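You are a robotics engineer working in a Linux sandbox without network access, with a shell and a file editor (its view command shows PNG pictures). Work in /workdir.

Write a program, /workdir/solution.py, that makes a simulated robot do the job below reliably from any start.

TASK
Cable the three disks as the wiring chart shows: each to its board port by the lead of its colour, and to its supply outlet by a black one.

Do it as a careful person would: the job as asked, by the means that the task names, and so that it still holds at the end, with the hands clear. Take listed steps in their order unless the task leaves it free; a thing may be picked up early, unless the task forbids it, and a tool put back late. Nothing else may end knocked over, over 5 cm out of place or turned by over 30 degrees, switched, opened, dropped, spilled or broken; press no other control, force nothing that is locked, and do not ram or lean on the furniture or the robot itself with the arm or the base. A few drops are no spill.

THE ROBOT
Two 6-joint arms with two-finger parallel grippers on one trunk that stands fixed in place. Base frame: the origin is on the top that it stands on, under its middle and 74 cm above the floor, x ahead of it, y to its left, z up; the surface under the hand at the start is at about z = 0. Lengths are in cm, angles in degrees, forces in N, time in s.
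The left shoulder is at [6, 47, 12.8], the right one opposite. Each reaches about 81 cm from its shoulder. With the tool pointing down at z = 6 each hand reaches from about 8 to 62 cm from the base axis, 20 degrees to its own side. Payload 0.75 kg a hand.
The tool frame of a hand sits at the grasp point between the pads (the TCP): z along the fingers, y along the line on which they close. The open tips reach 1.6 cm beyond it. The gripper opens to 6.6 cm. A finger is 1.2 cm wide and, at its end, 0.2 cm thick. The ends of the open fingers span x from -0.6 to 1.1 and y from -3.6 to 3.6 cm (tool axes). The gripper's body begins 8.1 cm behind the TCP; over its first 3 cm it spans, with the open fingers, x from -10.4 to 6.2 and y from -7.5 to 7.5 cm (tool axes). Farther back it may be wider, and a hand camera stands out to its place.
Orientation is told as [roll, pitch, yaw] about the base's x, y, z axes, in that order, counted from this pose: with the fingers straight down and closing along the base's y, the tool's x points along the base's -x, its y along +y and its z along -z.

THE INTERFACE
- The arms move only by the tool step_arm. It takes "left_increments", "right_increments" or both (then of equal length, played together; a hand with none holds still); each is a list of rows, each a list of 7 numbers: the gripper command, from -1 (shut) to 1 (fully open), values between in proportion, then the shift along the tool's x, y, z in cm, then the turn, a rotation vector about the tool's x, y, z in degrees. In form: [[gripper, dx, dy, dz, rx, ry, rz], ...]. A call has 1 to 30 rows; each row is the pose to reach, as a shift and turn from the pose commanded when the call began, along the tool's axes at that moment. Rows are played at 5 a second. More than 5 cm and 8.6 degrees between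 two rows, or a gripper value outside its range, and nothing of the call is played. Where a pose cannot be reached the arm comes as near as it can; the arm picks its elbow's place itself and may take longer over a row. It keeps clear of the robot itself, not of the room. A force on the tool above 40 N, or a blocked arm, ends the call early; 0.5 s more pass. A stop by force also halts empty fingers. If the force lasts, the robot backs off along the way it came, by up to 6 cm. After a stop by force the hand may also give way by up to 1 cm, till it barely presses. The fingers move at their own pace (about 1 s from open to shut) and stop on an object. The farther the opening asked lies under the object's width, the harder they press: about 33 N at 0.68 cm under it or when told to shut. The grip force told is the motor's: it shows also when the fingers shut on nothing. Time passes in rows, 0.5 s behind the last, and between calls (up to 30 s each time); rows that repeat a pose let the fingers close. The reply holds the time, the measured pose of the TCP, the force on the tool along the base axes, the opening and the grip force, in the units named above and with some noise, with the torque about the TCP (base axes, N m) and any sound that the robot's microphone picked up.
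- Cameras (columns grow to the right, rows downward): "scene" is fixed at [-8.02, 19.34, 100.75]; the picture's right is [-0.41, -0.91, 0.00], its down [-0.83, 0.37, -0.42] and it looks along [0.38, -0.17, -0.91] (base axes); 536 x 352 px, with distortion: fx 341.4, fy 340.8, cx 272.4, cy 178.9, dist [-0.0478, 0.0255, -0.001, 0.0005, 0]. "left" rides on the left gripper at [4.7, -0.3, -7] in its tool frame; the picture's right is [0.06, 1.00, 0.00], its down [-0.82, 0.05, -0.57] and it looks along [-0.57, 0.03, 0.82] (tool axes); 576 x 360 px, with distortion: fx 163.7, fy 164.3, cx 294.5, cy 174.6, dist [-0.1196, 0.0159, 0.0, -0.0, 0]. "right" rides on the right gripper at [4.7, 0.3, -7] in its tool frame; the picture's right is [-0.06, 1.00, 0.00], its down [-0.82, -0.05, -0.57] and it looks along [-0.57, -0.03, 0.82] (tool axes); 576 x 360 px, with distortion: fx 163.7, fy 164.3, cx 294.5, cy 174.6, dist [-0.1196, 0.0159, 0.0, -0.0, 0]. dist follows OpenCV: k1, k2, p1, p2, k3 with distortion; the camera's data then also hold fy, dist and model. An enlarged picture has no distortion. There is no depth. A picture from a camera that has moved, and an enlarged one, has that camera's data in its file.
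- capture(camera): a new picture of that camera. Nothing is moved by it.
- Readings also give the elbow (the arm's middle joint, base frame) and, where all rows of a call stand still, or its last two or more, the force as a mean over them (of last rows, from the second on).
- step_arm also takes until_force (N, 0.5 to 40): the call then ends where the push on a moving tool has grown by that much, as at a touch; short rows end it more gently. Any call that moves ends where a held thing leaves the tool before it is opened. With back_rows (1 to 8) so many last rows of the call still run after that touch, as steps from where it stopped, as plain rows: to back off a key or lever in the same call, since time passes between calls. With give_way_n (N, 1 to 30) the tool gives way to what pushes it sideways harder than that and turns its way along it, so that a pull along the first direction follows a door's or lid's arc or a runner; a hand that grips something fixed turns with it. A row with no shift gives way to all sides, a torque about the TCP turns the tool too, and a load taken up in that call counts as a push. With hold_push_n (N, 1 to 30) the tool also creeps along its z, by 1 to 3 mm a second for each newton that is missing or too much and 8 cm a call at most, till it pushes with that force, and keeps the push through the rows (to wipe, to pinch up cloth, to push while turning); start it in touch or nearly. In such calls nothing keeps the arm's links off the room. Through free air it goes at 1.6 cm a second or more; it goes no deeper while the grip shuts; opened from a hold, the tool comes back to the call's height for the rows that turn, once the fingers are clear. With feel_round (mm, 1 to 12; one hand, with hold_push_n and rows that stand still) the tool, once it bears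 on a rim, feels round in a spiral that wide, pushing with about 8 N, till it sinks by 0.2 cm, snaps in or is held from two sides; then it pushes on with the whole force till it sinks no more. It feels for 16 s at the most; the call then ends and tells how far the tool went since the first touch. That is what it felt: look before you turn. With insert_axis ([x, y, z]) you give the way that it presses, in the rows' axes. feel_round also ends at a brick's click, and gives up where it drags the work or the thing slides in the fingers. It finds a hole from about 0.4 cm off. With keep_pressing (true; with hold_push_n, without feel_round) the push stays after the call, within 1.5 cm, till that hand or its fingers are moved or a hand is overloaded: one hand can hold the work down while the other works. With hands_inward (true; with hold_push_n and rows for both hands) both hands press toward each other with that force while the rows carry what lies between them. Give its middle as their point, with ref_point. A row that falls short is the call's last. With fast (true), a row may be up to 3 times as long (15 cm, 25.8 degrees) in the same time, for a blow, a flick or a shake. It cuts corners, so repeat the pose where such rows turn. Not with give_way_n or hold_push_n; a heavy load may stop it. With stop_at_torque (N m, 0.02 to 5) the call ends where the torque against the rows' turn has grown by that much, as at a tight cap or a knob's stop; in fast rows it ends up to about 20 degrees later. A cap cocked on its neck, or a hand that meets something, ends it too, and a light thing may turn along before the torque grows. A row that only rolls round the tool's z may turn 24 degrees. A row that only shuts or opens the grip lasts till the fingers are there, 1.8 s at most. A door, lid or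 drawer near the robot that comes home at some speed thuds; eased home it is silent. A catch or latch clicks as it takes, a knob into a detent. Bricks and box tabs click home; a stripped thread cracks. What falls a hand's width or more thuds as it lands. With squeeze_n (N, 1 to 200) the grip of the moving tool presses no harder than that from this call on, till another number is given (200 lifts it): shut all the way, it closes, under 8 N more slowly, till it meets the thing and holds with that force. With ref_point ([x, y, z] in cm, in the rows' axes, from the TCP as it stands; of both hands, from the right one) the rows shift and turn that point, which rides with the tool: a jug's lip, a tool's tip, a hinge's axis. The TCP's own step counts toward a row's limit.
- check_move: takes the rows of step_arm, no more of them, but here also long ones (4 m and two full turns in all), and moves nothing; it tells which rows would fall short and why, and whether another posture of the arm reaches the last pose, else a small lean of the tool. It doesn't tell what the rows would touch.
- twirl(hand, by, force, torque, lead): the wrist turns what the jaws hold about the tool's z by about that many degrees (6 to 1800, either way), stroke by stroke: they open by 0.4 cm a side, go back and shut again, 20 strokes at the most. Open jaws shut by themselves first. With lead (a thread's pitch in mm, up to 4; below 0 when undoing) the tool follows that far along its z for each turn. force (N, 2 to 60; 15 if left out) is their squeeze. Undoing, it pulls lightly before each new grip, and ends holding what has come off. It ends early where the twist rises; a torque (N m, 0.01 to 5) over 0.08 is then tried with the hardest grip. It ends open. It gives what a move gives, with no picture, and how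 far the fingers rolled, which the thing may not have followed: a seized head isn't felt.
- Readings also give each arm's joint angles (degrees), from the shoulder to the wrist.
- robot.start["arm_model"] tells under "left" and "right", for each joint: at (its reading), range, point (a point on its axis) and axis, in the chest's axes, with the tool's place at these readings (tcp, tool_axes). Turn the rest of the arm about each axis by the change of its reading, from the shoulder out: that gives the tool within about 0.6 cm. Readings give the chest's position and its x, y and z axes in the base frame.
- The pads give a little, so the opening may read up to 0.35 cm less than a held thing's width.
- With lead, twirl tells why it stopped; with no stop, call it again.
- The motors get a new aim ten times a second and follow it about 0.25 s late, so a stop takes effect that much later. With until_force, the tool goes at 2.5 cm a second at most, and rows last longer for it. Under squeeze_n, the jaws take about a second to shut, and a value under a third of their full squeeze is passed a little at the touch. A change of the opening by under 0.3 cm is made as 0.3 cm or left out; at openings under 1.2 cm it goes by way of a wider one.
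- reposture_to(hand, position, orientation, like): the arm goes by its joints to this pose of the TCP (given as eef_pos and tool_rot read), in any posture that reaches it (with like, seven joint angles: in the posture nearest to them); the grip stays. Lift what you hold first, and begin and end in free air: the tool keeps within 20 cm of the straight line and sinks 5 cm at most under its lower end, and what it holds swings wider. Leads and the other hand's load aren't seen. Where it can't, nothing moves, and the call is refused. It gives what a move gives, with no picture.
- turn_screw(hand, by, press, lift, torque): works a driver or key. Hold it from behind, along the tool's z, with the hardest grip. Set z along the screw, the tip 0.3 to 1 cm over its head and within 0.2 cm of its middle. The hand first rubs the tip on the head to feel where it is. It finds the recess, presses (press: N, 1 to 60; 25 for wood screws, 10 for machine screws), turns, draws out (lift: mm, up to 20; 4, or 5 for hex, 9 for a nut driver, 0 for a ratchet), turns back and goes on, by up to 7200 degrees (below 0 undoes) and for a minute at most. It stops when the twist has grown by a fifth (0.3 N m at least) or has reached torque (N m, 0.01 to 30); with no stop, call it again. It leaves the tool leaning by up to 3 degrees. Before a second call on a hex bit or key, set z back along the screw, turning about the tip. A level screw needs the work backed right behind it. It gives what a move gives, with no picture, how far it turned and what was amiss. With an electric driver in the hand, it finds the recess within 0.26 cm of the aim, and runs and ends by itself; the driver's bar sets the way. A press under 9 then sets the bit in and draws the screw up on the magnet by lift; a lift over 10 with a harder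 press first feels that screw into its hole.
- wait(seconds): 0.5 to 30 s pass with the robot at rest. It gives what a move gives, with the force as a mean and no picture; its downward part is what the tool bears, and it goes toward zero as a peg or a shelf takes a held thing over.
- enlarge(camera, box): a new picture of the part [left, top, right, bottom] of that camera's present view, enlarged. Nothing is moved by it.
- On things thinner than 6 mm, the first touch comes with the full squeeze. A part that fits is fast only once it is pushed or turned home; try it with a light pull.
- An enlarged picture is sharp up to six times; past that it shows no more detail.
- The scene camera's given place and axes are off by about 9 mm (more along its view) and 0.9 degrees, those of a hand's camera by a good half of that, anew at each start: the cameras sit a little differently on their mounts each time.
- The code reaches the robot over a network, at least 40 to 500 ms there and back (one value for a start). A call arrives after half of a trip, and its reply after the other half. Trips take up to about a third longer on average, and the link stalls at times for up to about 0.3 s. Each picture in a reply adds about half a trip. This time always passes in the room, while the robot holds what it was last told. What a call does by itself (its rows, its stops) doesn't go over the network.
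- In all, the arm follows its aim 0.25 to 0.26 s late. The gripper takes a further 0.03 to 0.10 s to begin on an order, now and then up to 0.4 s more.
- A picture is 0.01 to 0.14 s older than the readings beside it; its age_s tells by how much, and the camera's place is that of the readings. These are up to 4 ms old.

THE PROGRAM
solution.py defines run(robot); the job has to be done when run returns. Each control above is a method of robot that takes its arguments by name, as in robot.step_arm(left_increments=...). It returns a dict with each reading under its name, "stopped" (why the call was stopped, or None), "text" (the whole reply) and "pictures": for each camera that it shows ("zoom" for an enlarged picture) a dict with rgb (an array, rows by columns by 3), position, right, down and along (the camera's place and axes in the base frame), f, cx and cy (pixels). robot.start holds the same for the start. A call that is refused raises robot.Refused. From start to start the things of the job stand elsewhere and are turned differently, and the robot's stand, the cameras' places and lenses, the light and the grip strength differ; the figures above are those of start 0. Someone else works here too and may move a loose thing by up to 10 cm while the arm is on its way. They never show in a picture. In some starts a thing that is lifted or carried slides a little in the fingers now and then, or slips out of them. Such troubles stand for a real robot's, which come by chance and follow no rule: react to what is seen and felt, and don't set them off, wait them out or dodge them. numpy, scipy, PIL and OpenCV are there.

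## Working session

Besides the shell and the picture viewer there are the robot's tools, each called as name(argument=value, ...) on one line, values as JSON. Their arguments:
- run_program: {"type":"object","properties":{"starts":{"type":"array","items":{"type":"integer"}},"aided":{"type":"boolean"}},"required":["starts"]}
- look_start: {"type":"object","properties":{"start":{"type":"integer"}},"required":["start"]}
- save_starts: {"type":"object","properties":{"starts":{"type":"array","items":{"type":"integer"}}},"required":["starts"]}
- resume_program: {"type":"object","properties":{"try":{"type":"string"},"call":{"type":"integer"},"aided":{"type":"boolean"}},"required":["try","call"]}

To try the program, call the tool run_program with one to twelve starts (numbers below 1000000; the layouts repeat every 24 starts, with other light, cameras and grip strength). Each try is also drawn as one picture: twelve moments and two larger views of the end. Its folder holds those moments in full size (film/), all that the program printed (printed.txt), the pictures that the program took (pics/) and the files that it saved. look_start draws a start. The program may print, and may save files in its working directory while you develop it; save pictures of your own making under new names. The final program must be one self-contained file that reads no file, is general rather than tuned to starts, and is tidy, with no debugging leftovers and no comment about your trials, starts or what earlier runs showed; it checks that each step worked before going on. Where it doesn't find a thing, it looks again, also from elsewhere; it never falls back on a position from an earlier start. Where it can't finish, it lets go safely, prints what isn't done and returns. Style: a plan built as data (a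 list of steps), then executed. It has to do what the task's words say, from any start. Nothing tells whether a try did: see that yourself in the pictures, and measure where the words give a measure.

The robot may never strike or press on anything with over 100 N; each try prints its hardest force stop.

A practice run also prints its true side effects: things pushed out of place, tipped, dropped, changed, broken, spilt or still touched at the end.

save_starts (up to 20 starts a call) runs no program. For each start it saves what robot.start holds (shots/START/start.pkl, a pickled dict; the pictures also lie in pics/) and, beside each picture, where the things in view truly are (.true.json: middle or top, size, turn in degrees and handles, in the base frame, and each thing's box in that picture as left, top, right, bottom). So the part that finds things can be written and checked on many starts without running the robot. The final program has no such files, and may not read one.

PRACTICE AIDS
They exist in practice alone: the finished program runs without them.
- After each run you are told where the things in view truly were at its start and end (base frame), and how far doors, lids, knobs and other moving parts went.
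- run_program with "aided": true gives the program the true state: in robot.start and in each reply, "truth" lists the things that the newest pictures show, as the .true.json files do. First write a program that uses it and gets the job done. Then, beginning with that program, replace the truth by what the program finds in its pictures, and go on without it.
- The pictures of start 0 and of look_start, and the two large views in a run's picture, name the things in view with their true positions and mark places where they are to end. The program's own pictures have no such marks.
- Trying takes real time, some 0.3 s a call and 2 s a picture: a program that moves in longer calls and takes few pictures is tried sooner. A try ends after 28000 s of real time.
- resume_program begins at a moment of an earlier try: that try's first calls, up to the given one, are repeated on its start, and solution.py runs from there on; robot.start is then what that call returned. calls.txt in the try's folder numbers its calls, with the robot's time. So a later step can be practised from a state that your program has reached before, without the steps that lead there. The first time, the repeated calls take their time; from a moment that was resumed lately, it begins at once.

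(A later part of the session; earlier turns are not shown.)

```bash
cd /workdir && cat src/55_room.py src/60_body.py src/65_survey.py
```

```text
# ---------------------------------------------------------------- free space

# Boxes that the arms keep out of: in the tray's frame, and in the base frame while that is unknown.
ON_TRAY = [PLATE[:5] + (BOARD[5],), HEAT_SINK, SUPPLY, (8.1, 9.7, -14.3, 14.3, 0, 12.0)]
BEHIND_TRAY = [(14.5, 60, -35, 28, 0, 14), (19, 60, -35, 28, 0, 24), (24, 60, -35, 28, 0, 36)]
UNKNOWN = [(12, 80, -45, 25, 0, 13), (45, 80, -45, 25, 0, 24), (50, 80, -45, 25, 0, 36)]
POLE = (np.zeros(3), np.array([-25.0, 0, 60]), 4.5)
TABLE_EDGE = -5.0


def hand_spheres(opening):
    """Spheres (x, y, z, radius) in the tool's axes that together stand for the hand."""
    y = opening / 2
    half = [(x, y + out, z, r) for width, out, z, r in (
        (0.4, 0.1, 1.4, 0.2), (0.9, 0.4, -0.2, 0.4), (1.4, 0.8, -2.2, 0.7), (2.0, 1.3, -4.8, 1.0))
        for x in (-width, width)]
    half += [(x, y, z, 0.8) for y in (1.4, 4.2, 6.9) for x, z in ((-1.6, -7.9), (1.6, -7.9), (-2.4, -9.3), (2.4, -9.3))]
    half += [(-10.9, 1.1, -11.0, 1.1), (-7.8, 1.1, -12.2, 1.4), (-10.4, 1.1, -13.4, 1.3), (0, 1, -13, 4), (0, 1, -18, 4)]
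    return np.array(half + [(x, -y, z, r) for x, y, z, r in half] + [(5.1, 0, -8.1, 1.1)])


def spheres(arm, angles, opening=None):
    """The centres of the spheres that stand for an arm, for rows of joint angles, and their radii.

    The hand is taken as it is, or as empty if an opening is given."""
    elbow, wrist, tcp, R = arm.chain.links(angles)
    hand = hand_spheres(opening) if opening else np.vstack([hand_spheres(max(arm.width, arm.opening)), (*arm.load, 0.3)])
    t = np.linspace(0.2, 1, 5)[:, None]
    centres = [tcp[:, None] + apply(arm.bend, hand[:, :3]) @ R.transpose(0, 2, 1),
               elbow[:, None] + t * (wrist - elbow)[:, None],
               arm.chain.shoulder + t * (elbow - arm.chain.shoulder)[:, None]]
    return np.concatenate(centres, 1), np.r_[hand[:, 3], [4.2] * 10]


def box_distances(boxes, points):
    boxes = np.asarray(boxes, float)
    beyond = np.maximum(boxes[:, 0::2] - points[..., None, :], points[..., None, :] - boxes[:, 1::2])
    return (np.linalg.norm(np.maximum(beyond, 0), axis=-1) + np.minimum(beyond.max(-1), 0)).min(-1)


class Room:
    """Tells how far the arms are from the furniture and from each other, and finds ways for them."""

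    def __init__(self, arms):
        self.arms, self.tray, self.chart, self.wiring, self.lead = arms, None, None, [], None
        self.feet = [(x - 9, x + 9, y - 9, y + 9, 0, 2) for x, y, _ in (arm.chain.shoulder for arm in arms)]
        self.random, self.doubt = np.random.default_rng(0), 0

    def best_first(self, options):
        """What follows the merit in each option, by falling merit. Doubt after troubles mixes them a little."""
        return [option[1] for option in sorted(options, key=lambda option: self.random.normal(-option[0], 0.3 * self.doubt))]

    def distances(self, points, wiring=False):
        """From points to the nearest thing that stands on the table."""
        foot, top, radius = POLE
        along = np.clip((points - foot) @ unit(top - foot), 0, None)
        pole = np.linalg.norm(points - foot - along[..., None] * unit(top - foot), axis=-1) - radius
        things = [(np.eye(4), self.feet + UNKNOWN * (self.tray is None))]
        if self.tray is not None:
            things.append((self.tray, ON_TRAY + self.wiring * wiring + BEHIND_TRAY * (self.chart is None)))
        if self.chart is not None:
            things += [(self.chart, [STAND]), (self.chart @ CARD, [SHEET])]
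        return np.min([pole] + [box_distances(boxes, apply(inverse(place), points)) for place, boxes in things], axis=0)

    def backdrop(self, eye, point):
        """By how much the line of sight misses dark things beyond a point."""
        ray = unit(point - eye)
        line = point + np.linspace(0.1, 1, 10)[:, None] * ray * point[2] / max(-ray[2], point[2] / 60)
        feet = np.array([arm.chain.shoulder for arm in self.arms]) * (1, 1, 0.5)
        return min(self.distances(line).min(), np.linalg.norm(line[:, None] - feet, axis=2).min() - 12,
                   line[-1, 0] - TABLE_EDGE + line[-1, 2])

    def clearance(self, paths, wiring=False, opening=None):
        """The least gap to the table and the things on it at each row of paths, a dict of rows of
        joint angles for the arms that move."""
        bodies = [spheres(arm, np.atleast_2d(rows), opening) for arm, rows in paths.items()]
        return np.min([(np.minimum(self.distances(centres, wiring), centres[..., 2]) - radii).min(1)
                       for centres, radii in bodies], axis=0)

    def apart(self, paths):
        """The least gap between the arms at each row of paths."""
        (a, ra), (b, rb) = (spheres(arm, np.atleast_2d(paths.get(arm, arm.aim))) for arm in self.arms)
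        square = (a * a).sum(2)[:, :, None] + (b * b).sum(2)[:, None] - 2 * a @ b.transpose(0, 2, 1)
        return (np.sqrt(np.maximum(square, 0)) - ra[:, None] - rb).min((1, 2))

    def margins(self, paths):
        """By how much the arms are clear of things, each other and the wiring, and the lead in hand is at ease."""
        clear = self.clearance(paths) - 2.5
        return np.array([clear, self.apart(paths) - 2.5, self.clearance(paths, True) if self.wiring else clear,
                         self.lead.slack(paths) if self.lead else clear])

    def way(self, goals):
        """Corners of a free way to goals, a dict of joint angles; None if there is none.

        Random trees grow from both ends till they meet. Near its ends a way needs no more room than there is."""
        arms, weights = list(goals), np.tile([45, 45, 35, 14, 20, 10], len(goals))
        start, end, low, high = (np.concatenate(rows) * weights for rows in zip(*(
            (arm.aim, goals[arm], JOINT_LOW + JOINT_MARGIN + arm.offsets, JOINT_HIGH - 4 * DEG + arm.offsets)
            for arm in arms)))

        def split(rows):
            return dict(zip(arms, np.split(np.array(rows) / weights, len(arms), axis=1)))

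        def free_part(a, b):
            """The rows on the line from a to b up to the first that isn't free, and whether that is all of them."""
            rows = np.linspace(a, b, int(np.linalg.norm(b - a) / 1.5) + 2)
            away = np.linalg.norm(rows[:, None] - [start, end], axis=2)
            free = (self.margins(split(rows)) > np.minimum((ends[:, None] + 0.08 * away).min(2), 0) - 0.3).all(0)
            return (rows, True) if free.all() else (rows[:free.argmin()], False)

        def grow(tree, target, reach):
            """Extend the branch that ends nearest to target. Returns it, and whether it has got there."""
            branch = tree[np.linalg.norm([branch[-1] for branch in tree] - target, axis=1).argmin()]
            rows, whole = free_part(branch[-1], branch[-1] + (target - branch[-1]) * min(
                1, reach / (np.linalg.norm(target - branch[-1]) + 1e-9)))
            if whole or len(rows) > 2:
                branch = branch + [rows[-1 if whole else -2]]
                tree.append(branch)
            return branch, whole

        def shortened(corners):
            for _ in range(60 * (len(corners) > 2)):
                at = np.sort(self.random.uniform(-0.3, len(corners) - 0.7, 2).clip(0, len(corners) - 1))
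                a, b = rows_at(at, corners)
                if math.ceil(at[1]) - math.floor(at[0]) > 1 and free_part(a, b)[1]:
                    corners = corners[:math.ceil(at[0])] + [a, b] + corners[math.floor(at[1]) + 1:]
            return split(corners)

        ends, trees = self.margins(split([start, end])), ([[start]], [[end]])
        if free_part(start, end)[1]:
            return split([start, end])
        for turn in range(1200):
            target = start + (end - start) * self.random.uniform() + self.random.normal(0, min(5 + turn / 12, 30), len(start))
            branch, _ = grow(trees[turn % 2], np.clip(target, low, high), 20)
            other, met = grow(trees[1 - turn % 2], branch[-1], math.inf)
            if met:
                return shortened((branch + other[-2::-1])[::-1 if turn % 2 else 1])
        return None
# ---------------------------------------------------------------- moving and looking

def cube(centre, half):
    return np.asarray(centre, float) + np.array(list(itertools.product((-1, 1), repeat=3))) * half


def rows_at(marks, rows):
    """Rows of numbers taken at marks that may lie between them."""
    return np.column_stack([np.interp(marks, np.arange(len(rows)), column) for column in np.transpose(rows)])


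def durations(paths, speed):
    """How many rows each step of paths, a dict of rows of joint angles, takes at this many cm a row."""
    needs = []
    for arm, rows in paths.items():
        _, _, tcp, R = arm.chain.links(rows)
        needs += [np.linalg.norm(np.diff(tcp, axis=0), axis=1) / speed,
                  np.linalg.norm(np.diff(R, axis=0), axis=(1, 2)) / math.sqrt(2) / (5.8 * DEG),
                  np.abs(np.diff(rows, axis=0)).max(1) / (9 * DEG)]
    return np.max(needs, axis=0) + 1e-6


def timed(paths, speed):
    """Rows along paths, a dict of corners in joint angles, that start and end gently."""
    count = len(next(iter(paths.values())))
    at = np.linspace(0, count - 1, max(60, 3 * count))
    total = np.r_[0, np.cumsum(durations({arm: rows_at(at, corners) for arm, corners in paths.items()}, speed))]
    t = np.linspace(0, 1, math.ceil(total[-1] * 1.4) + 1)[1:]
    marks = np.interp((t - 0.4 * np.sin(2 * math.pi * t) / (2 * math.pi)) * total[-1], total, at)
    return {arm: rows_at(marks, corners) for arm, corners in paths.items()}


class Body:
    """Both arms, with the moves and looks that the job is made of."""

    def __init__(self, robot):
        self.robot = robot
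        self.left, self.right = self.arms = [Arm(side, robot.start) for side in ("left", "right")]
        self.room, self.sightings, self.plugs, self.leads = Room(self.arms), [], [], {}
        self.heard = collections.Counter()
        self.in_step = False  # whether the arms' commands are known exactly

    def other(self, arm):
        return self.right if arm is self.left else self.left

    def call(self, control, **arguments):
        """Use one of the robot's controls, and take in the readings of its reply."""
        try:
            reply = getattr(self.robot, control)(**arguments)
        except self.robot.Refused as refusal:
            raise Trouble(f"{control} was refused: {refusal}") from refusal
        self.heard.update(re.findall("snap|pop|thud", " ".join(re.findall("^heard:.*", reply["text"], re.M))))
        if "left_eef_pos" in reply:
            for arm in self.arms:
                arm.read(reply)
        return reply

    def verify(self, reply):
        """Raise Trouble if the robot has stopped or an arm isn't where it was told to be."""
        astray = [arm for arm in self.arms if gap(arm.reading, arm.chain.tool(arm.told))[0] > 3.5
                  or np.abs(arm.joints - arm.told).max() * min(1, abs(arm.told[4]) / STRAIGHT_WRIST / 3) > 12 * DEG]
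        if reply["stopped"] or astray:
            note("ASTRAY", reply["text"][:300], [(arm.side, arm.joints / DEG, arm.told / DEG) for arm in self.arms])
            self.in_step = False
            for arm in self.arms:
                arm.take_command(arm.reading, arm.joints)
            raise Trouble(reply["stopped"] or f"the {astray[0].side} arm hasn't followed")

    def reposture(self, arm, angles):
        """Move an arm by its joints to these true joint angles."""
        told = angles - arm.offsets
        tool = arm.chain.tool(told)
        turn = Rotation.from_matrix(tool[:3, :3] @ pointing(0, 0)).as_euler("xyz", degrees=True)
        reply = self.call("reposture_to", hand=arm.side, position=tool[:3, 3].tolist(), orientation=turn.tolist(),
                          like=np.insert(told / DEG, 2, 0).tolist())
        arm.take_command(tool, told)
        self.verify(reply)

    def play(self, paths, hold=0, strain=None):
        """Play paths, a dict of rows of true joint angles, and hold the last row.

        strain tells how the joints are to press. Steps too long for a row are divided. Where a
        wrist is nearly straight, the arms go by their joints."""
        pressing = np.zeros(6) if strain is None else strain
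        paths = {arm: np.vstack([np.r_[arm.aim, arm.strain]] + [np.r_[row, pressing] for row in [*rows] + [rows[-1]] * hold])
                 for arm, rows in paths.items()}
        needs = durations({arm: rows[:, :6] + rows[:, 6:] for arm, rows in paths.items()}, 3.3)
        marks = np.concatenate([np.linspace(k, k + 1, math.ceil(need - 0.02) or 1, endpoint=False) for k, need in enumerate(needs)])
        paths = {arm: rows_at(np.r_[marks, len(needs)], rows) for arm, rows in paths.items()}
        straight = np.any([np.abs(rows[:, 4] - arm.offsets[4]) < STRAIGHT_WRIST for arm, rows in paths.items()], axis=0)
        for by_joints, run in itertools.groupby(range(1, len(straight)), lambda row: straight[row - 1:row + 1].any()):
            run = list(run)
            for part in np.array_split(run, math.ceil(len(run) / (6 // len(paths) if by_joints else 30))):
                if by_joints:
                    for arm, rows in paths.items():
                        self.reposture(arm, rows[part[-1], :6])
                    continue
                parts = {arm: arm.rows(rows[part, :6], rows[part, 6:]) for arm, rows in paths.items()}
                reply = self.call("step_arm", **{f"{arm.side}_increments": rows for arm, (rows, _) in parts.items()})
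                for arm, (_, state) in parts.items():
                    arm.told, arm.lead, arm.strain, arm.command = state
                self.verify(reply)

    def travel(self, *choices):
        """Take arms round whatever is in the way to the first of these goals that they can get to.

        A goal is a dict of joint angles."""
        for goals in choices:
            corners = self.room.way(goals)
            if corners is not None:
                self.play(timed(corners, 2.5 if any(arm.opening == 0 for arm in goals) else 3.2), hold=1)
                if not self.in_step:
                    for arm in self.arms:
                        self.reposture(arm, arm.aim)
                    self.in_step = True
                return goals
        raise Trouble("there is no free way for the arm")

    def glide(self, arm, *hands, speed=2.5):
        """Move the hand on straight lines through these poses."""
        path = arm.track(hands, slack=0.3)
        if path is None:
            raise Trouble(f"the {arm.side} arm can't reach")
        self.play(timed({arm: path}, speed), hold=1)

    def nudge(self, arm, goal, speed=1.2):
        """Move the hand by what it lacks to this pose."""
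        self.glide(arm, goal @ inverse(arm.hand) @ arm.hand_at(arm.aim), speed=speed)

    def grip(self, arm, opening):
        arm.opening = float(np.clip(opening, 0, OPEN))
        row = [arm.opening / OPEN * 2 - 1] + [0.0] * 6
        self.verify(self.call("step_arm", **{f"{arm.side}_increments": [row] * 3}))

    def wait(self, seconds):
        self.call("wait", seconds=seconds)

    def look(self, arm, points=None, box=None):
        """An enlarged picture of these points, with the fingers and the other arm marked as covering."""
        data = self.call("enlarge", camera=arm.side, box=box or arm.frame(points))["pictures"]["zoom"]
        arm.reading = camera_pose(data) @ inverse(arm.given_mount)
        picture = Picture(data, arm.hand @ arm.mount)
        arm.cover_fingers(picture)
        other = self.other(arm)
        centres, radii = spheres(other, (other.joints + other.offsets)[None])
        for local, radius in zip(apply(inverse(picture.camera), centres[0]), radii):
            if local[2] > max(radius + 1, 0.3 * np.linalg.norm(local)):
                size = (radius + 0.4) * picture.f * np.linalg.norm(local) / local[2] ** 2
                cv2.circle(picture.covered, picture.pixels(local).round().astype(int).tolist(), round(size), 1, -1)
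        return picture

    def free_posture(self, arm, hands, margin):
        """The joint angles for the first of these poses that is in reach and in free space."""
        for hand in hands:
            for angles in arm.postures(hand):
                if self.room.margins({arm: angles[None]}).min() > margin:
                    return angles
        return None


# ---------------------------------------------------------------- getting to know the place

FINGER_BOX = [186, 66, 402, 201]
REST = np.array([12, -22, 105, 0, 88, 12]) * DEG


def rest(body, *arms):
    body.travel({arm: REST + arm.offsets for arm in arms})


def outward(arm):
    """The azimuth from the middle of the table to the arm's own side."""
    return -arm.chain.sign * 90 * DEG


def watch(body, arm, target, azimuth, pitch, distance):
    """Bring the camera to about this view of a target. Tells whether there is such a view."""
    hands = (arm.watching(target, azimuth + turn * DEG, pitch + tilt * DEG, distance * stretch)
             for stretch in (1, 1.2, 0.85, 1.45) for tilt in (0, -12, 12, -25, 25)
             for turn in (0, -20, 20, -45, 45, -75, 75))
    angles = body.free_posture(arm, hands, 1.0)
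    if angles is not None:
        body.travel({arm: angles})
    return angles is not None


def sight_tray(body, arm, picture):
    """Find the tray in a picture and use that to correct the arm's model. Tells whether it did."""
    room, share = body.room, 0.0
    if any(sighting[0] is arm for sighting in body.sightings):
        slide, _ = best_slide(TRAY, picture, inverse(picture.camera) @ room.tray, 32)
        turn = pose(rotation=rot(np.array([-slide[1], slide[0], 0]) / picture.f))
        tray, share = fit_shape(TRAY, [(picture, picture.camera)], picture.camera @ turn @ inverse(picture.camera) @ room.tray,
                                np.array([1, 1, 1, 2 * DEG, 2 * DEG, 2 * DEG]), (9, 7, 5, 4, 3, 2, 2))
    if share < 0.55:
        tray, share = find_tray(picture, picture.on_level(picture.size / 2, 4)[:2])
    if share < 0.55:
        return False
    body.sightings.append((arm, arm.reading, arm.joints, inverse(picture.camera) @ tray))
    room.tray = calibrate(body.arms, body.sightings, tray if room.tray is None else room.tray)
    return True


def tray_points(tray):
    return apply(tray, cube((0, 0, 6), (12, 17, 6)))


def locate_tray(body):
    """Look for the tray from above, in one place after another."""
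    for arm, x, y in ((body.right, 28, -8), (body.left, 28, 4), (body.right, 28, -24), (body.left, 28, 18),
                      (body.right, 16, -14), (body.left, 16, 8), (body.right, 40, -14)):
        if watch(body, arm, (x, y, 0), 0, 0, 40):
            if sight_tray(body, arm, body.look(arm, cube((x, y, 0), (13, 34, 0)))):
                return
            rest(body, arm)
    raise Trouble("the tray is nowhere to be seen")


def learn_arm(body, arm):
    """Look at the tray and at the fingers in several postures, and correct the arm's model by that."""
    side, fingers, seen = -arm.chain.sign, [], 0
    rest(body, body.other(arm))
    for target, azimuth, pitch, distance in (
            ((-3, 0, 3), -20 * side, 12, 32), ((-2, 2 * side, 4), -55 * side, 28, 28), ((0, 1 * side, 4), 90 * side, -32, 32),
            ((1, 4 * side, 5), -8 * side, 42, 25), ((-2, 0, 4), 50 * side, -10, 30)):
        tray = body.room.tray
        if watch(body, arm, apply(tray, target), yaw_of(tray) + azimuth * DEG, pitch * DEG, distance):
            seen += sight_tray(body, arm, body.look(arm, tray_points(tray)))
            fingers.append(body.look(arm, box=FINGER_BOX))
    if seen < 2:
        raise Trouble(f"the {arm.side} camera doesn't find the tray")
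    arm.find_mount(fingers)
    body.room.tray = calibrate(body.arms, body.sightings, body.room.tray)


def study_chart(body):
    """Find the chart behind the tray and return the wiring that it shows."""
    room = body.room
    for arm, y, azimuth, pitch, distance in ((body.right, -5, 5, 48, 40), (body.left, 0, -10, 48, 40),
                                             (body.right, -12, 0, 60, 34), (body.left, 6, -20, 60, 34),
                                             (body.right, 4, 20, 36, 34), (body.left, -8, -30, 36, 34)):
        rest(body, body.other(arm))
        card = (room.tray @ pose((21, y, 0)) if room.chart is None else room.chart) @ CARD
        if watch(body, arm, apply(card, (0, -14, 0)), yaw_of(room.tray) + azimuth * DEG, pitch * DEG, distance):
            picture = body.look(arm, apply(card, cube((0, -14, 0), (30 if room.chart is None else 21, 13, 0))))
            chart = find_chart(picture, yaw_of(room.tray))
            if chart is not None:
                room.chart, wiring = chart, read_chart(picture, chart)
                if wiring:
                    return wiring
    raise Trouble("the wiring chart can't be read")


def scan(body, arm, centre, turn=0):
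    """Look at a part of the table and note the plugs that lie there."""
    if not watch(body, arm, centre, outward(arm) + turn * DEG, -12 * DEG, 36):
        return
    picture = body.look(arm, cube(centre, (16, 13, 0)))

    def free(point):
        sight = np.linspace(point, picture.camera[:3, 3], 30)
        return point[0] > TABLE_EDGE and body.room.distances(sight).min() > 0

    for plug in plugs_on_table(picture, ("red", "yellow", "blue", "black"), centre, (40, 34), free):
        same = [old for old in body.plugs if np.linalg.norm(middle_of(old.place) - middle_of(plug.place)) < 1.5]
        if plug.score > max([0.42] + [old.score for old in same]):
            body.plugs = [old for old in body.plugs if not any(old is other for other in same)] + [plug]


def scan_table(body, wanted=None, turn=0):
    """Look round the tray for plugs: everywhere, or till one of the wanted colour is found."""
    body.plugs = []
    for arm in body.arms if wanted != "black" else body.arms[::-1]:
        rest(body, body.other(arm))
        for x, y in ((-18, 14), (-2, 28), (22, 25)):
            scan(body, arm, apply(body.room.tray, (x, -arm.chain.sign * y, 0)) * (1, 1, 0), turn)
        if any(plug.colour == wanted for plug in body.plugs):
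            return
```

```bash
cd /workdir && cat src/70_lead.py src/75_taking.py
```

```text
# ---------------------------------------------------------------- leads

CABLE = 28.0  # from the back of one plug to the back of the other
STUB = 3.0  # how far a cable runs on straight from a plug or from the fingers
SPAN = CABLE - 2 * STUB - 1  # the most that may lie between those straight parts


def seat(x, y, top):
    """The pose in the tray's frame of a plug that is home in the socket with its mouth here."""
    return pose((x, y, top - NOSE), pointing(0, 0))


class End:
    """One end of a lead.

    Its state is lying, hanging, seated, held (so that it can be put in), pinched (by its nose),
    lifted (held in any other way) or loose (free while the other end is seated). place is the
    plug's pose: in the hand of the arm that has it, if there is one."""

    def __init__(self, name, colour, kind, socket):
        self.name, self.colour, self.kind, self.socket = name, colour, kind, socket
        self.become("lying")

    def become(self, state, arm=None, place=None):
        self.state, self.arm, self.place = state, arm, place
        if arm is not None:
            arm.load = apply(place, (0, 0, -1))

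    @property
    def plug(self):
        return self.place if self.arm is None else self.arm.hand @ self.place

    @property
    def looks(self):
        """The plug's shape as it shows."""
        return self.kind.sunk() if self.state == "seated" else self.kind

    @property
    def slant(self):
        """The angle from the fingers' direction to the nose's, toward the camera's side."""
        return math.atan2(self.place[0, 2], self.place[2, 2])

    def anchor(self, paths):
        """The point from which the cable runs free, at each row of paths."""
        point = apply(self.place, (0, 0, -LENGTH - STUB))
        if self.arm is None:
            return point[None]
        _, _, tcp, R = self.arm.chain.links(np.atleast_2d(paths.get(self.arm, self.arm.aim)))
        return tcp + R @ apply(self.arm.bend, point)

    def unwound(self, paths, target):
        """How far the cable, led to target, is from winding round the fingers at each row of paths."""
        _, _, tcp, R = self.arm.chain.links(paths[self.arm])
        away = np.einsum("ri,rij->rj", target - tcp, R) * (np.sign(self.slant), 1, 1)
        winding = rot_y(np.linspace(abs(self.slant) + 12 * DEG, 162 * DEG, 6))[:, :, 2]
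        return (np.arccos((away @ winding.T).max(1) / np.linalg.norm(away, axis=1)) / DEG - 32) / 5


class Lead:
    """A lead, with its end for the disk first."""

    def __init__(self, room, *ends):
        self.room, self.ends, self.colour = room, ends, ends[0].colour
        self.name = f"the {self.colour} lead from {ends[0].name} to {ends[1].name}"
        self.failures = collections.Counter()

    def other(self, end):
        return self.ends[end is self.ends[0]]

    @property
    def fitted(self):
        return all(end.state == "seated" for end in self.ends)

    def arch(self):
        """Boxes in the tray's frame in which the cable stands when both ends are seated."""
        return [(x - 2, x + 2, y - 2, y + 2, 0, 21) for x, y in np.linspace(*(end.socket[:2, 3] for end in self.ends), 5)]

    def slack(self, paths):
        """How far the lead is, at each row of paths, from being taut, caught or wound round a hand."""
        margins = [np.full(len(next(iter(paths.values()))), 9.0)]
        fixed = [end for end in self.ends if end.arm or end.state == "seated"]
        if len(fixed) == 2:
            a, b = (end.anchor(paths) for end in fixed)
            for end, target in zip(fixed, (b, a)):
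                if end.arm in paths:
                    margins += [SPAN - np.linalg.norm(b - a, axis=1), end.unwound(paths, target)]
        elif fixed and fixed[0].arm:
            a = fixed[0].anchor(paths)
            b = a - UP * (CABLE + LENGTH - STUB)
            if fixed[0].arm in paths:
                margins += [self.room.distances(np.maximum(b, (-99, -99, 5)), True) - 4, b[:, 2] - 3,
                            fixed[0].unwound(paths, b)]
        else:
            return margins[0]
        line = a[:, None] + np.linspace(0, 1, 12)[:, None] * (b - a)[:, None]
        for arm in set(paths) - {end.arm for end in fixed}:
            centres, radii = spheres(arm, paths[arm])
            margins.append((np.linalg.norm(centres[:, None] - line[:, :, None], axis=3) - radii).min((1, 2)) - 2)
        return np.min(np.broadcast_arrays(*margins), axis=0)


def leads_for(room, wiring):
    """The leads, by disk and kind, for wiring, which tells each disk's colour, board port and supply outlet."""
    leads = {}
    for disk, (colour, port, outlet) in wiring.items():
        y = DISK_Y[disk - 1]
        leads[disk, "data"] = Lead(room, End(f"the data socket of disk {disk}", colour, DATA, seat(DISK_X, y + 1.8, 11.99)),
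                                   End(f"board port {port}", colour, DATA, seat(0, PORT_Y[port - 1], 2.65)))
        leads[disk, "power"] = Lead(room, End(f"the power socket of disk {disk}", "black", WIDE, seat(DISK_X, y - 1.4, 11.99)),
                                    End(f"supply outlet {outlet}", "black", THICK, seat(-2.05, OUTLET_Y[outlet - 1], 7.96)))
    return leads


# ---------------------------------------------------------------- taking hold of a lead

SLANT = 50 * DEG  # between the fingers and a plug that they hold
HELD_SPREAD = (0.3, 0.2, 0.3, 3 * DEG, 4 * DEG, 2 * DEG)
CLOSE_SPREAD = (0.5, 0.5, 0.5, 5 * DEG, 3 * DEG, 4 * DEG)
HANDED_SPREAD = (0.25, 0.25, 0.25, 2 * DEG, 3 * DEG, 2 * DEG)
HALF_TURN = pose(rotation=rot_z(math.pi))
PADS = np.array([0, 0, -2.1])  # where the pads bear on a plug that they hold


def gripping(slant=SLANT, depth=0.25, turned=False, back=1.95):
    """The hand's pose in the frame of a plug, with the pads on its narrow sides."""
    R = rot_y(-slant) @ rot_z(math.pi * turned)
    return pose(np.array([-depth, 0, -back]) - R[:, 2] * TIP, R)


GRIPS = {"held": gripping(), "pinched": gripping(165 * DEG, 0.0, True, 0.55)}


def squared(place):
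    """The pose in the hand of a plug at this place, once the pads have centred it."""
    return pose(apply(place, PADS) * (1, 0, 1), axes(place[:3, 2] * (1, 0, 1), (0, place[1, 1], 0))) @ pose(-PADS)


def upright(middle, azimuth):
    """The pose of a plug with its nose down, for a hand that points toward the azimuth."""
    return pose(middle, pointing(azimuth, 0)) @ inverse(MIDDLE)


def backed(hand, distance):
    return hand @ pose((0, 0, -distance))


def raised(T, height):
    return shifted(T, UP * height)


def around(place, half):
    return apply(place @ MIDDLE, cube((0, 0, 0), half))


def reach(arm, hand):
    """The joint angles for a pose of the hand that is close by."""
    path = arm.track([hand], slack=0)
    if path is None:
        raise Trouble(f"the {arm.side} arm can't reach")
    return path[-1]


def straight_to(arm, hand, start):
    """Joint angles along a straight line from the pose start to the pose hand, or None."""
    paths = (arm.track([start], angles) for angles in arm.postures(hand))
    return next((path[::-1] for path in paths if path is not None), None)


def approach(arm, hand):
    """Joint angles along which the fingers come straight on to a pose, from as far back as they can; or None."""
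    paths = (straight_to(arm, hand, backed(hand, distance)) for distance in (7, 4.5))
    return next((path for path in paths if path is not None), None)


def ease(angles):
    """0 for postures well away from a straight elbow and a straight wrist, below 0 near them."""
    angles = np.atleast_2d(angles) / DEG
    return min(angles[:, 2].min() - 45, 0) / 8 + min(np.abs(angles[:, 4]).min() - 20, 0) / 10


def check_grip(arm, kind, state):
    """Feel that the fingers have shut on a plug's narrow sides."""
    if not (kind.nose_width if state == "pinched" else kind.width) - 0.33 < arm.width < kind.width + 0.1:
        raise Trouble(f"the {arm.side} hand has no good hold of the plug")


def check_hold(body, end):
    """See that the plug is in the fingers, and where."""
    arm = end.arm
    check_grip(arm, end.kind, end.state)
    picture = body.look(arm, around(end.plug, (0.6, 2.2, 2.3)))
    place, share = refit_plug(picture, end.colour, end.kind, end.plug, HELD_SPREAD, 0.9)
    note("hold", arm.width, share, difference(end.plug, place) / U6)
    if share < 0.4:
        raise Trouble(f"the plug isn't where the {arm.side} hand should have it")
    end.become(end.state, arm, inverse(arm.hand) @ place)


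def at_rest(body, arm, end, place, spread, error):
    """The pose of a plug within error of place, once two sightings agree; else the mean of several."""
    seen = [place]
    while len(seen) < 7:
        picture = body.look(arm, around(seen[-1], (0.6, 1.8 + error, 1.8 + error)))
        place, share = refit_plug(picture, end.colour, end.looks, seen[-1], spread, error)
        note("close in", share, difference(seen[-1], place) / U6)
        if share < 0.4:
            raise Trouble("the plug isn't where it was")
        if np.linalg.norm(middle_of(place) - middle_of(seen[-1])) < 0.25:
            return place
        seen.append(place)
        error = max(error, 1.2)
        body.wait(0.7)
    return shifted(place, np.mean([middle_of(T) for T in seen[1:]], 0) - middle_of(place))


def close_in(body, arm, end, place, grip, spread):
    """Bring the open fingers to a plug, looking again on the way, and shut them. Returns its pose."""
    path = approach(arm, place @ grip)
    if path is None:
        raise Trouble(f"the {arm.side} arm can't reach the plug")
    body.travel({arm: path[0]})
    for distance, error in ((2.0, 1.5), (0.0, 0.9)):
        place = at_rest(body, arm, end, place, spread, error)
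        body.nudge(arm, backed(place @ grip, distance))
    note("at grasp", difference(place @ grip, arm.hand) / U6)
    body.grip(arm, 0)
    return place


def withdraw(body, arm, opening):
    """Open the fingers and draw the hand back, as far as that goes."""
    body.grip(arm, opening)
    arm.load, hand = np.zeros(3), arm.hand_at(arm.aim)
    ways = [[backed(hand, first), raised(backed(hand, last), up)] for first, last, up in ((3, 6, 3), (3, 5, 0), (1, 2, 3), (1, 2.5, 0))]
    body.glide(arm, *next((way for way in ways if arm.track(way, slack=0.3) is not None), ways[0]), speed=2.0)


def lift(body, end):
    """Raise a plug straight up, as far as that goes, till the other end is off the table."""
    arm, plug = end.arm, end.arm.hand_at(end.arm.aim) @ end.place
    inward = unit((arm.chain.shoulder - plug[:3, 3]) * (1, 1, 0))
    for height, shift, tilt in itertools.product((40, 32, 24, 16, 10, 5), (0, 8, -8, 16), (50, 25, 0)):
        high = pose(plug[:3, 3] + inward * shift * height / 40 + UP * height, plug[:3, :3] @ rot_y(tilt * height / 40 * DEG))
        hands = [T @ inverse(end.place) for T in (raised(plug, 4), high)]
        path = arm.track(hands, slack=0.5)
        if path is not None:
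            clear = body.room.clearance({arm: path})
            if (clear[3:] > min(clear[3] - 0.3, 1.5)).all():
                return body.glide(arm, *hands, speed=2.0)
    raise Trouble(f"the {arm.side} arm can't lift the lead")


def pick(body, lead, end, arm, plug, grip, state):
    """Pick a plug off the table, and lift it till the other one hangs."""
    rest(body, body.other(arm))
    nearest = sorted((other for other in body.plugs if other.colour == plug.colour),
                     key=lambda other: gap(other.place, plug.place)[0])
    body.plugs = [other for other in body.plugs if not any(other is near for near in nearest[:2])]
    arm.opening = end.kind.width + 1.4
    place = close_in(body, arm, end, plug.place, grip, LYING_SPREAD)
    end.become(state, arm, squared(inverse(arm.hand) @ place))
    lead.other(end).become("hanging")
    check_hold(body, end)
    lift(body, end)


def dangling(body, end):
    """Joint angles, best first, in which a hand points down over the table, high enough for its lead to hang."""
    room, arm, found = body.room, end.arm, []
    for x, y, turn in itertools.product((-17, -21, -25), (6, 12, 18, 24), (0, -30, 30)):
        point = np.array([apply(room.tray, (x, 0, 0))[0], -arm.chain.sign * y, CABLE + 8])
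        for angles in arm.postures(pose(point, pointing(turn * DEG - outward(arm), 8 * DEG)))[:1]:
            margin = min(room.distances(point * (1, 1, 0.2), True) - 6, point[0] - TABLE_EDGE - 10, 2)
            found.append((margin + ease(angles) - np.abs(angles - arm.aim).sum() / 2, angles))
    return room.best_first(found)[:5]


def holding_up(end, point, azimuth):
    """Joint angles in which a hand holds its plug nose up, so that the other one hangs at a point and faces the azimuth."""
    for tilt in np.array([30, 5, -20, 50, -45]) * DEG:
        top = pose(point + UP * (CABLE + 1.1 + 4.5 * math.cos(tilt)) - heading(azimuth) * 8.8 * math.sin(tilt),
                   pointing(azimuth, tilt - math.pi))
        for way in (top, top @ HALF_TURN):
            for angles in end.arm.postures(way @ inverse(end.place)):
                if end.unwound({end.arm: angles[None]}, point)[0] > 0:
                    return angles
    return None


def meeting_places(body, end):
    """Joint angles, best first, in which a hand lets the other end of its lead hang before the other
    hand, each with the pose that this plug should then have."""
    room, holder, taker, found = body.room, end.arm, body.other(end.arm), []
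    for x, y, z, turn in itertools.product((-17, -21, -25), (0, 6, 12, 18, -8), (11, 17), (0, -20, 20, -40, 40)):
        point = np.array([apply(room.tray, (x, 0, 0))[0], holder.chain.sign * y, z])
        azimuth = outward(holder) + turn * DEG
        holds = holding_up(end, point, azimuth)
        takes = [taker.postures(upright(point, azimuth + k * DEG) @ GRIPS["held"]) for k in (-25, 0, 25)]
        if holds is not None and all(takes):
            takes = np.array([postures[0] for postures in takes])
            margin = min(room.clearance({taker: takes}, True).min(), room.distances(point) - 4,
                         room.apart({holder: holds, taker: takes}).min() - 3)
            backdrop = room.backdrop(point + UP - heading(azimuth) * 0.6, point) if end.colour == "black" else 9
            merit = ease(takes) + ease(holds) + min(margin, 4) + min(backdrop, 9) / 3
            found.append((merit - abs(turn) / 40 - abs(y - 6) / 30 - z / 15, (holds, upright(point, azimuth))))
    return room.best_first(found)


def dangle(body, lead, end, choices):
    """Take the hand with this end to one of choices, pairs of its joint angles and of the pose that the other end gets."""
    reached = body.travel(*({end.arm: angles} for angles, _ in choices[:5]))[end.arm]
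    lead.other(end).become("hanging", None, next(place for angles, place in choices if angles is reached))
    note("meeting", middle_of(lead.other(end).place), yaw_of(lead.other(end).place) / DEG, reached / DEG)
    body.wait(2)


def hang(body, lead, end):
    """Hold one end up so that the other hangs still before the other hand."""
    rest(body, body.other(end.arm))
    if end.plug[2, 2] < -0.5:
        body.travel(*({end.arm: angles} for angles in dangling(body, end)))
    dangle(body, lead, end, meeting_places(body, end))


def find_hanging(body, end, arm):
    """Find a plug that hangs, from views with plain table behind it."""
    room, middle, azimuth = body.room, middle_of(end.place), yaw_of(end.place) + math.pi
    views, pictures, best = [], [], (0.0, None)
    for turn, pitch in itertools.product(range(-80, 81, 20), (0, 12, 25, 38, 50)):
        hand = arm.watching(middle, azimuth + turn * DEG, pitch * DEG, 23)
        angles, eye = body.free_posture(arm, [hand], 0.0), (hand @ arm.mount)[:3, 3]
        if angles is not None:
            backdrop = room.backdrop(eye, middle) if end.colour == "black" else 9
            views.append((min(backdrop, 9) - abs(turn) / 20 - abs(pitch - 36) / 15, (angles, unit(eye - middle))))
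    for angles, direction in room.best_first(views):
        if len(pictures) == 5 or best[0] > 0.4:
            break
        if all(direction @ unit(picture.camera[:3, 3] - middle) < math.cos(24 * DEG) for picture in pictures):
            body.travel({arm: angles})
            pictures.append(body.look(arm, cube(middle, 4.5)))
            for earlier in pictures[-3:-1]:
                found = hanging_plug([earlier, pictures[-1]], end.colour, end.kind, end.place, 6.0)
                note("hanging", found[0], middle_of(found[1]) - middle, found[1][:3, 2], wrap(yaw_of(found[1]) - azimuth, math.pi) / DEG)
                best = max(best, found, key=lambda fit: fit[0])
    if best[0] < 0.3:
        raise Trouble("the hanging plug is nowhere to be seen")
    return best[1]


def access(body, arm, place):
    """How well a hand gets at a plug that hangs: above 0 where it does."""
    path = approach(arm, place @ GRIPS["held"])
    return -9 if path is None else min(body.room.clearance({arm: path}).min() - 1.5, ease(path) + 1.6)


def find_in_reach(body, lead, end, arm):
    """Hang a plug before a hand and find it; if it faces an awkward way, turn it."""
    upper = lead.other(end)
    hang(body, lead, upper)
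    for _ in range(3):
        place, found = find_hanging(body, end, arm), []
        if access(body, arm, place) > 0:
            return place
        rest(body, arm)
        for turn, point in itertools.product(range(-75, 76, 15), grid(middle_of(end.place) + UP, (0, 5, 3), 5)):
            about = pose(point, rot_z(turn * DEG)) @ pose(-middle_of(place))
            for angles in upper.arm.postures(about @ upper.arm.hand_at(upper.arm.aim))[:1]:
                merit = 3 * access(body, arm, about @ place) + ease(angles) - np.abs(angles - upper.arm.aim).sum() / 3
                found.append((merit, (angles, about @ place)))
        dangle(body, lead, upper, body.room.best_first(found))
    raise Trouble(f"the {arm.side} arm can't get at the hanging plug")


def turn_over(body, lead, end, arm):
    """Turn a plug from nose up to nose down, pointing at the other hand so that no cable winds round the fingers."""
    target, found = lead.other(end).anchor({})[0], []
    for pitch, turn, distance in itertools.product((50, 65, 35), (0, -20, 20, -40, 40), (12, 10)):
        hand = backed(pose(target, pointing(turn * DEG - outward(arm), pitch * DEG)), distance)
        for before in arm.postures(hand @ HALF_TURN)[:1]:
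            for after in arm.postures(hand, before):
                margin = body.room.margins({arm: np.linspace(before, after, 9)}).min()
                found.append((min(margin, 1) - abs(turn) / 60 - np.abs(after).sum() / 9, (before, after)))
    if not found:
        raise Trouble(f"the {arm.side} arm can't turn its plug over")
    for angles in body.room.best_first(found)[0]:
        body.travel({arm: angles})


def take(body, lead, end, arm):
    """Take a plug that hangs from the other hand by the whole lead."""
    place = find_in_reach(body, lead, end, arm)
    arm.opening = end.kind.width + 2.6
    place = close_in(body, arm, end, place, GRIPS["held"], CLOSE_SPREAD)
    end.become("held", arm, squared(inverse(arm.hand) @ place))
    check_hold(body, end)


def handing_postures(body, lead, end, arm, grip):
    """Joint angles, best first, in which a hand offers its plug to the other one."""
    room, giver, other, found = body.room, end.arm, lead.other(end), []
    if other.state == "seated":
        places = itertools.product((-2, -6, -10), other.socket[1, 3] + np.arange(-12, 13, 6), (17, 22, 27))
    else:
        places = itertools.product((-17, -22), np.arange(-12, 13, 6) - room.tray[1, 3], (34, 39))
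    for place, turn, tilt in itertools.product(places, range(-75, 76, 25), (-15, 10, 35, 60, 85)):
        azimuth = turn * DEG + outward(giver if end.state == "pinched" else arm)
        plug = pose(apply(room.tray, place), lying(azimuth) @ rot_y(tilt * DEG))
        gives, takes = giver.postures(plug @ inverse(end.place)), arm.postures(plug @ grip)
        if gives and takes and all(each.track([backed(each.hand_at(angles), 5)], angles) is not None
                                   for each, angles in ((giver, gives[0]), (arm, takes[0]))):
            goals = {giver: gives[0], arm: takes[0]}
            margin = min(room.clearance(goals)[0] - 2.5, room.clearance(goals, True)[0], lead.slack({giver: gives[0][None]})[0])
            backdrop = room.backdrop((plug @ grip @ arm.mount)[:3, 3], middle_of(plug))
            merit = ease(gives[0]) + ease(takes[0]) + 2 * min(margin, 2) + min(backdrop, 6) / 3
            found.append((merit - np.abs(gives[0] - giver.aim).sum() / 6, gives[0]))
    return room.best_first(found)


def hand_over(body, lead, end, arm, state):
    """Take a plug out of the other hand's fingers, which then let go."""
    giver = end.arm
    rest(body, arm)
    body.travel(*({giver: angles} for angles in handing_postures(body, lead, end, arm, GRIPS[state])[:5]))
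    check_hold(body, end)
    note("handing", middle_of(end.plug), end.plug[:3, 2], giver.aim / DEG)
    arm.opening = end.kind.width + 1.6
    place = close_in(body, arm, end, end.plug, GRIPS[state], HANDED_SPREAD)
    note("against giver", difference(end.plug, place) / U6, arm.width)
    check_grip(arm, end.kind, state)
    end.become(state, arm, squared(inverse(arm.hand) @ place))
    withdraw(body, giver, end.kind.width + 1.6)
    check_hold(body, end)
    rest(body, giver)


def let_go(body, lead, end, arm):
    """Let go of one end, so that it hangs from the other hand or from the other end's socket."""
    keeper, room, found = lead.other(end), body.room, []
    if keeper.arm:
        for (angles, place), height in itertools.product(meeting_places(body, keeper)[:12], (6, 10, 14)):
            for posture in arm.postures(raised(place, height) @ GRIPS["held"])[:1]:
                margin = room.margins({keeper.arm: angles[None], arm: posture[None]}).min()
                found.append((min(margin, 1) - height / 10 + ease(posture) + ease(angles), {keeper.arm: angles, arm: posture}))
        body.travel(*room.best_first(found)[:4])
    end.become("hanging" if keeper.arm else "loose")
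    withdraw(body, arm, OPEN if keeper.arm else end.kind.width + 1.5)
    rest(body, arm)
```

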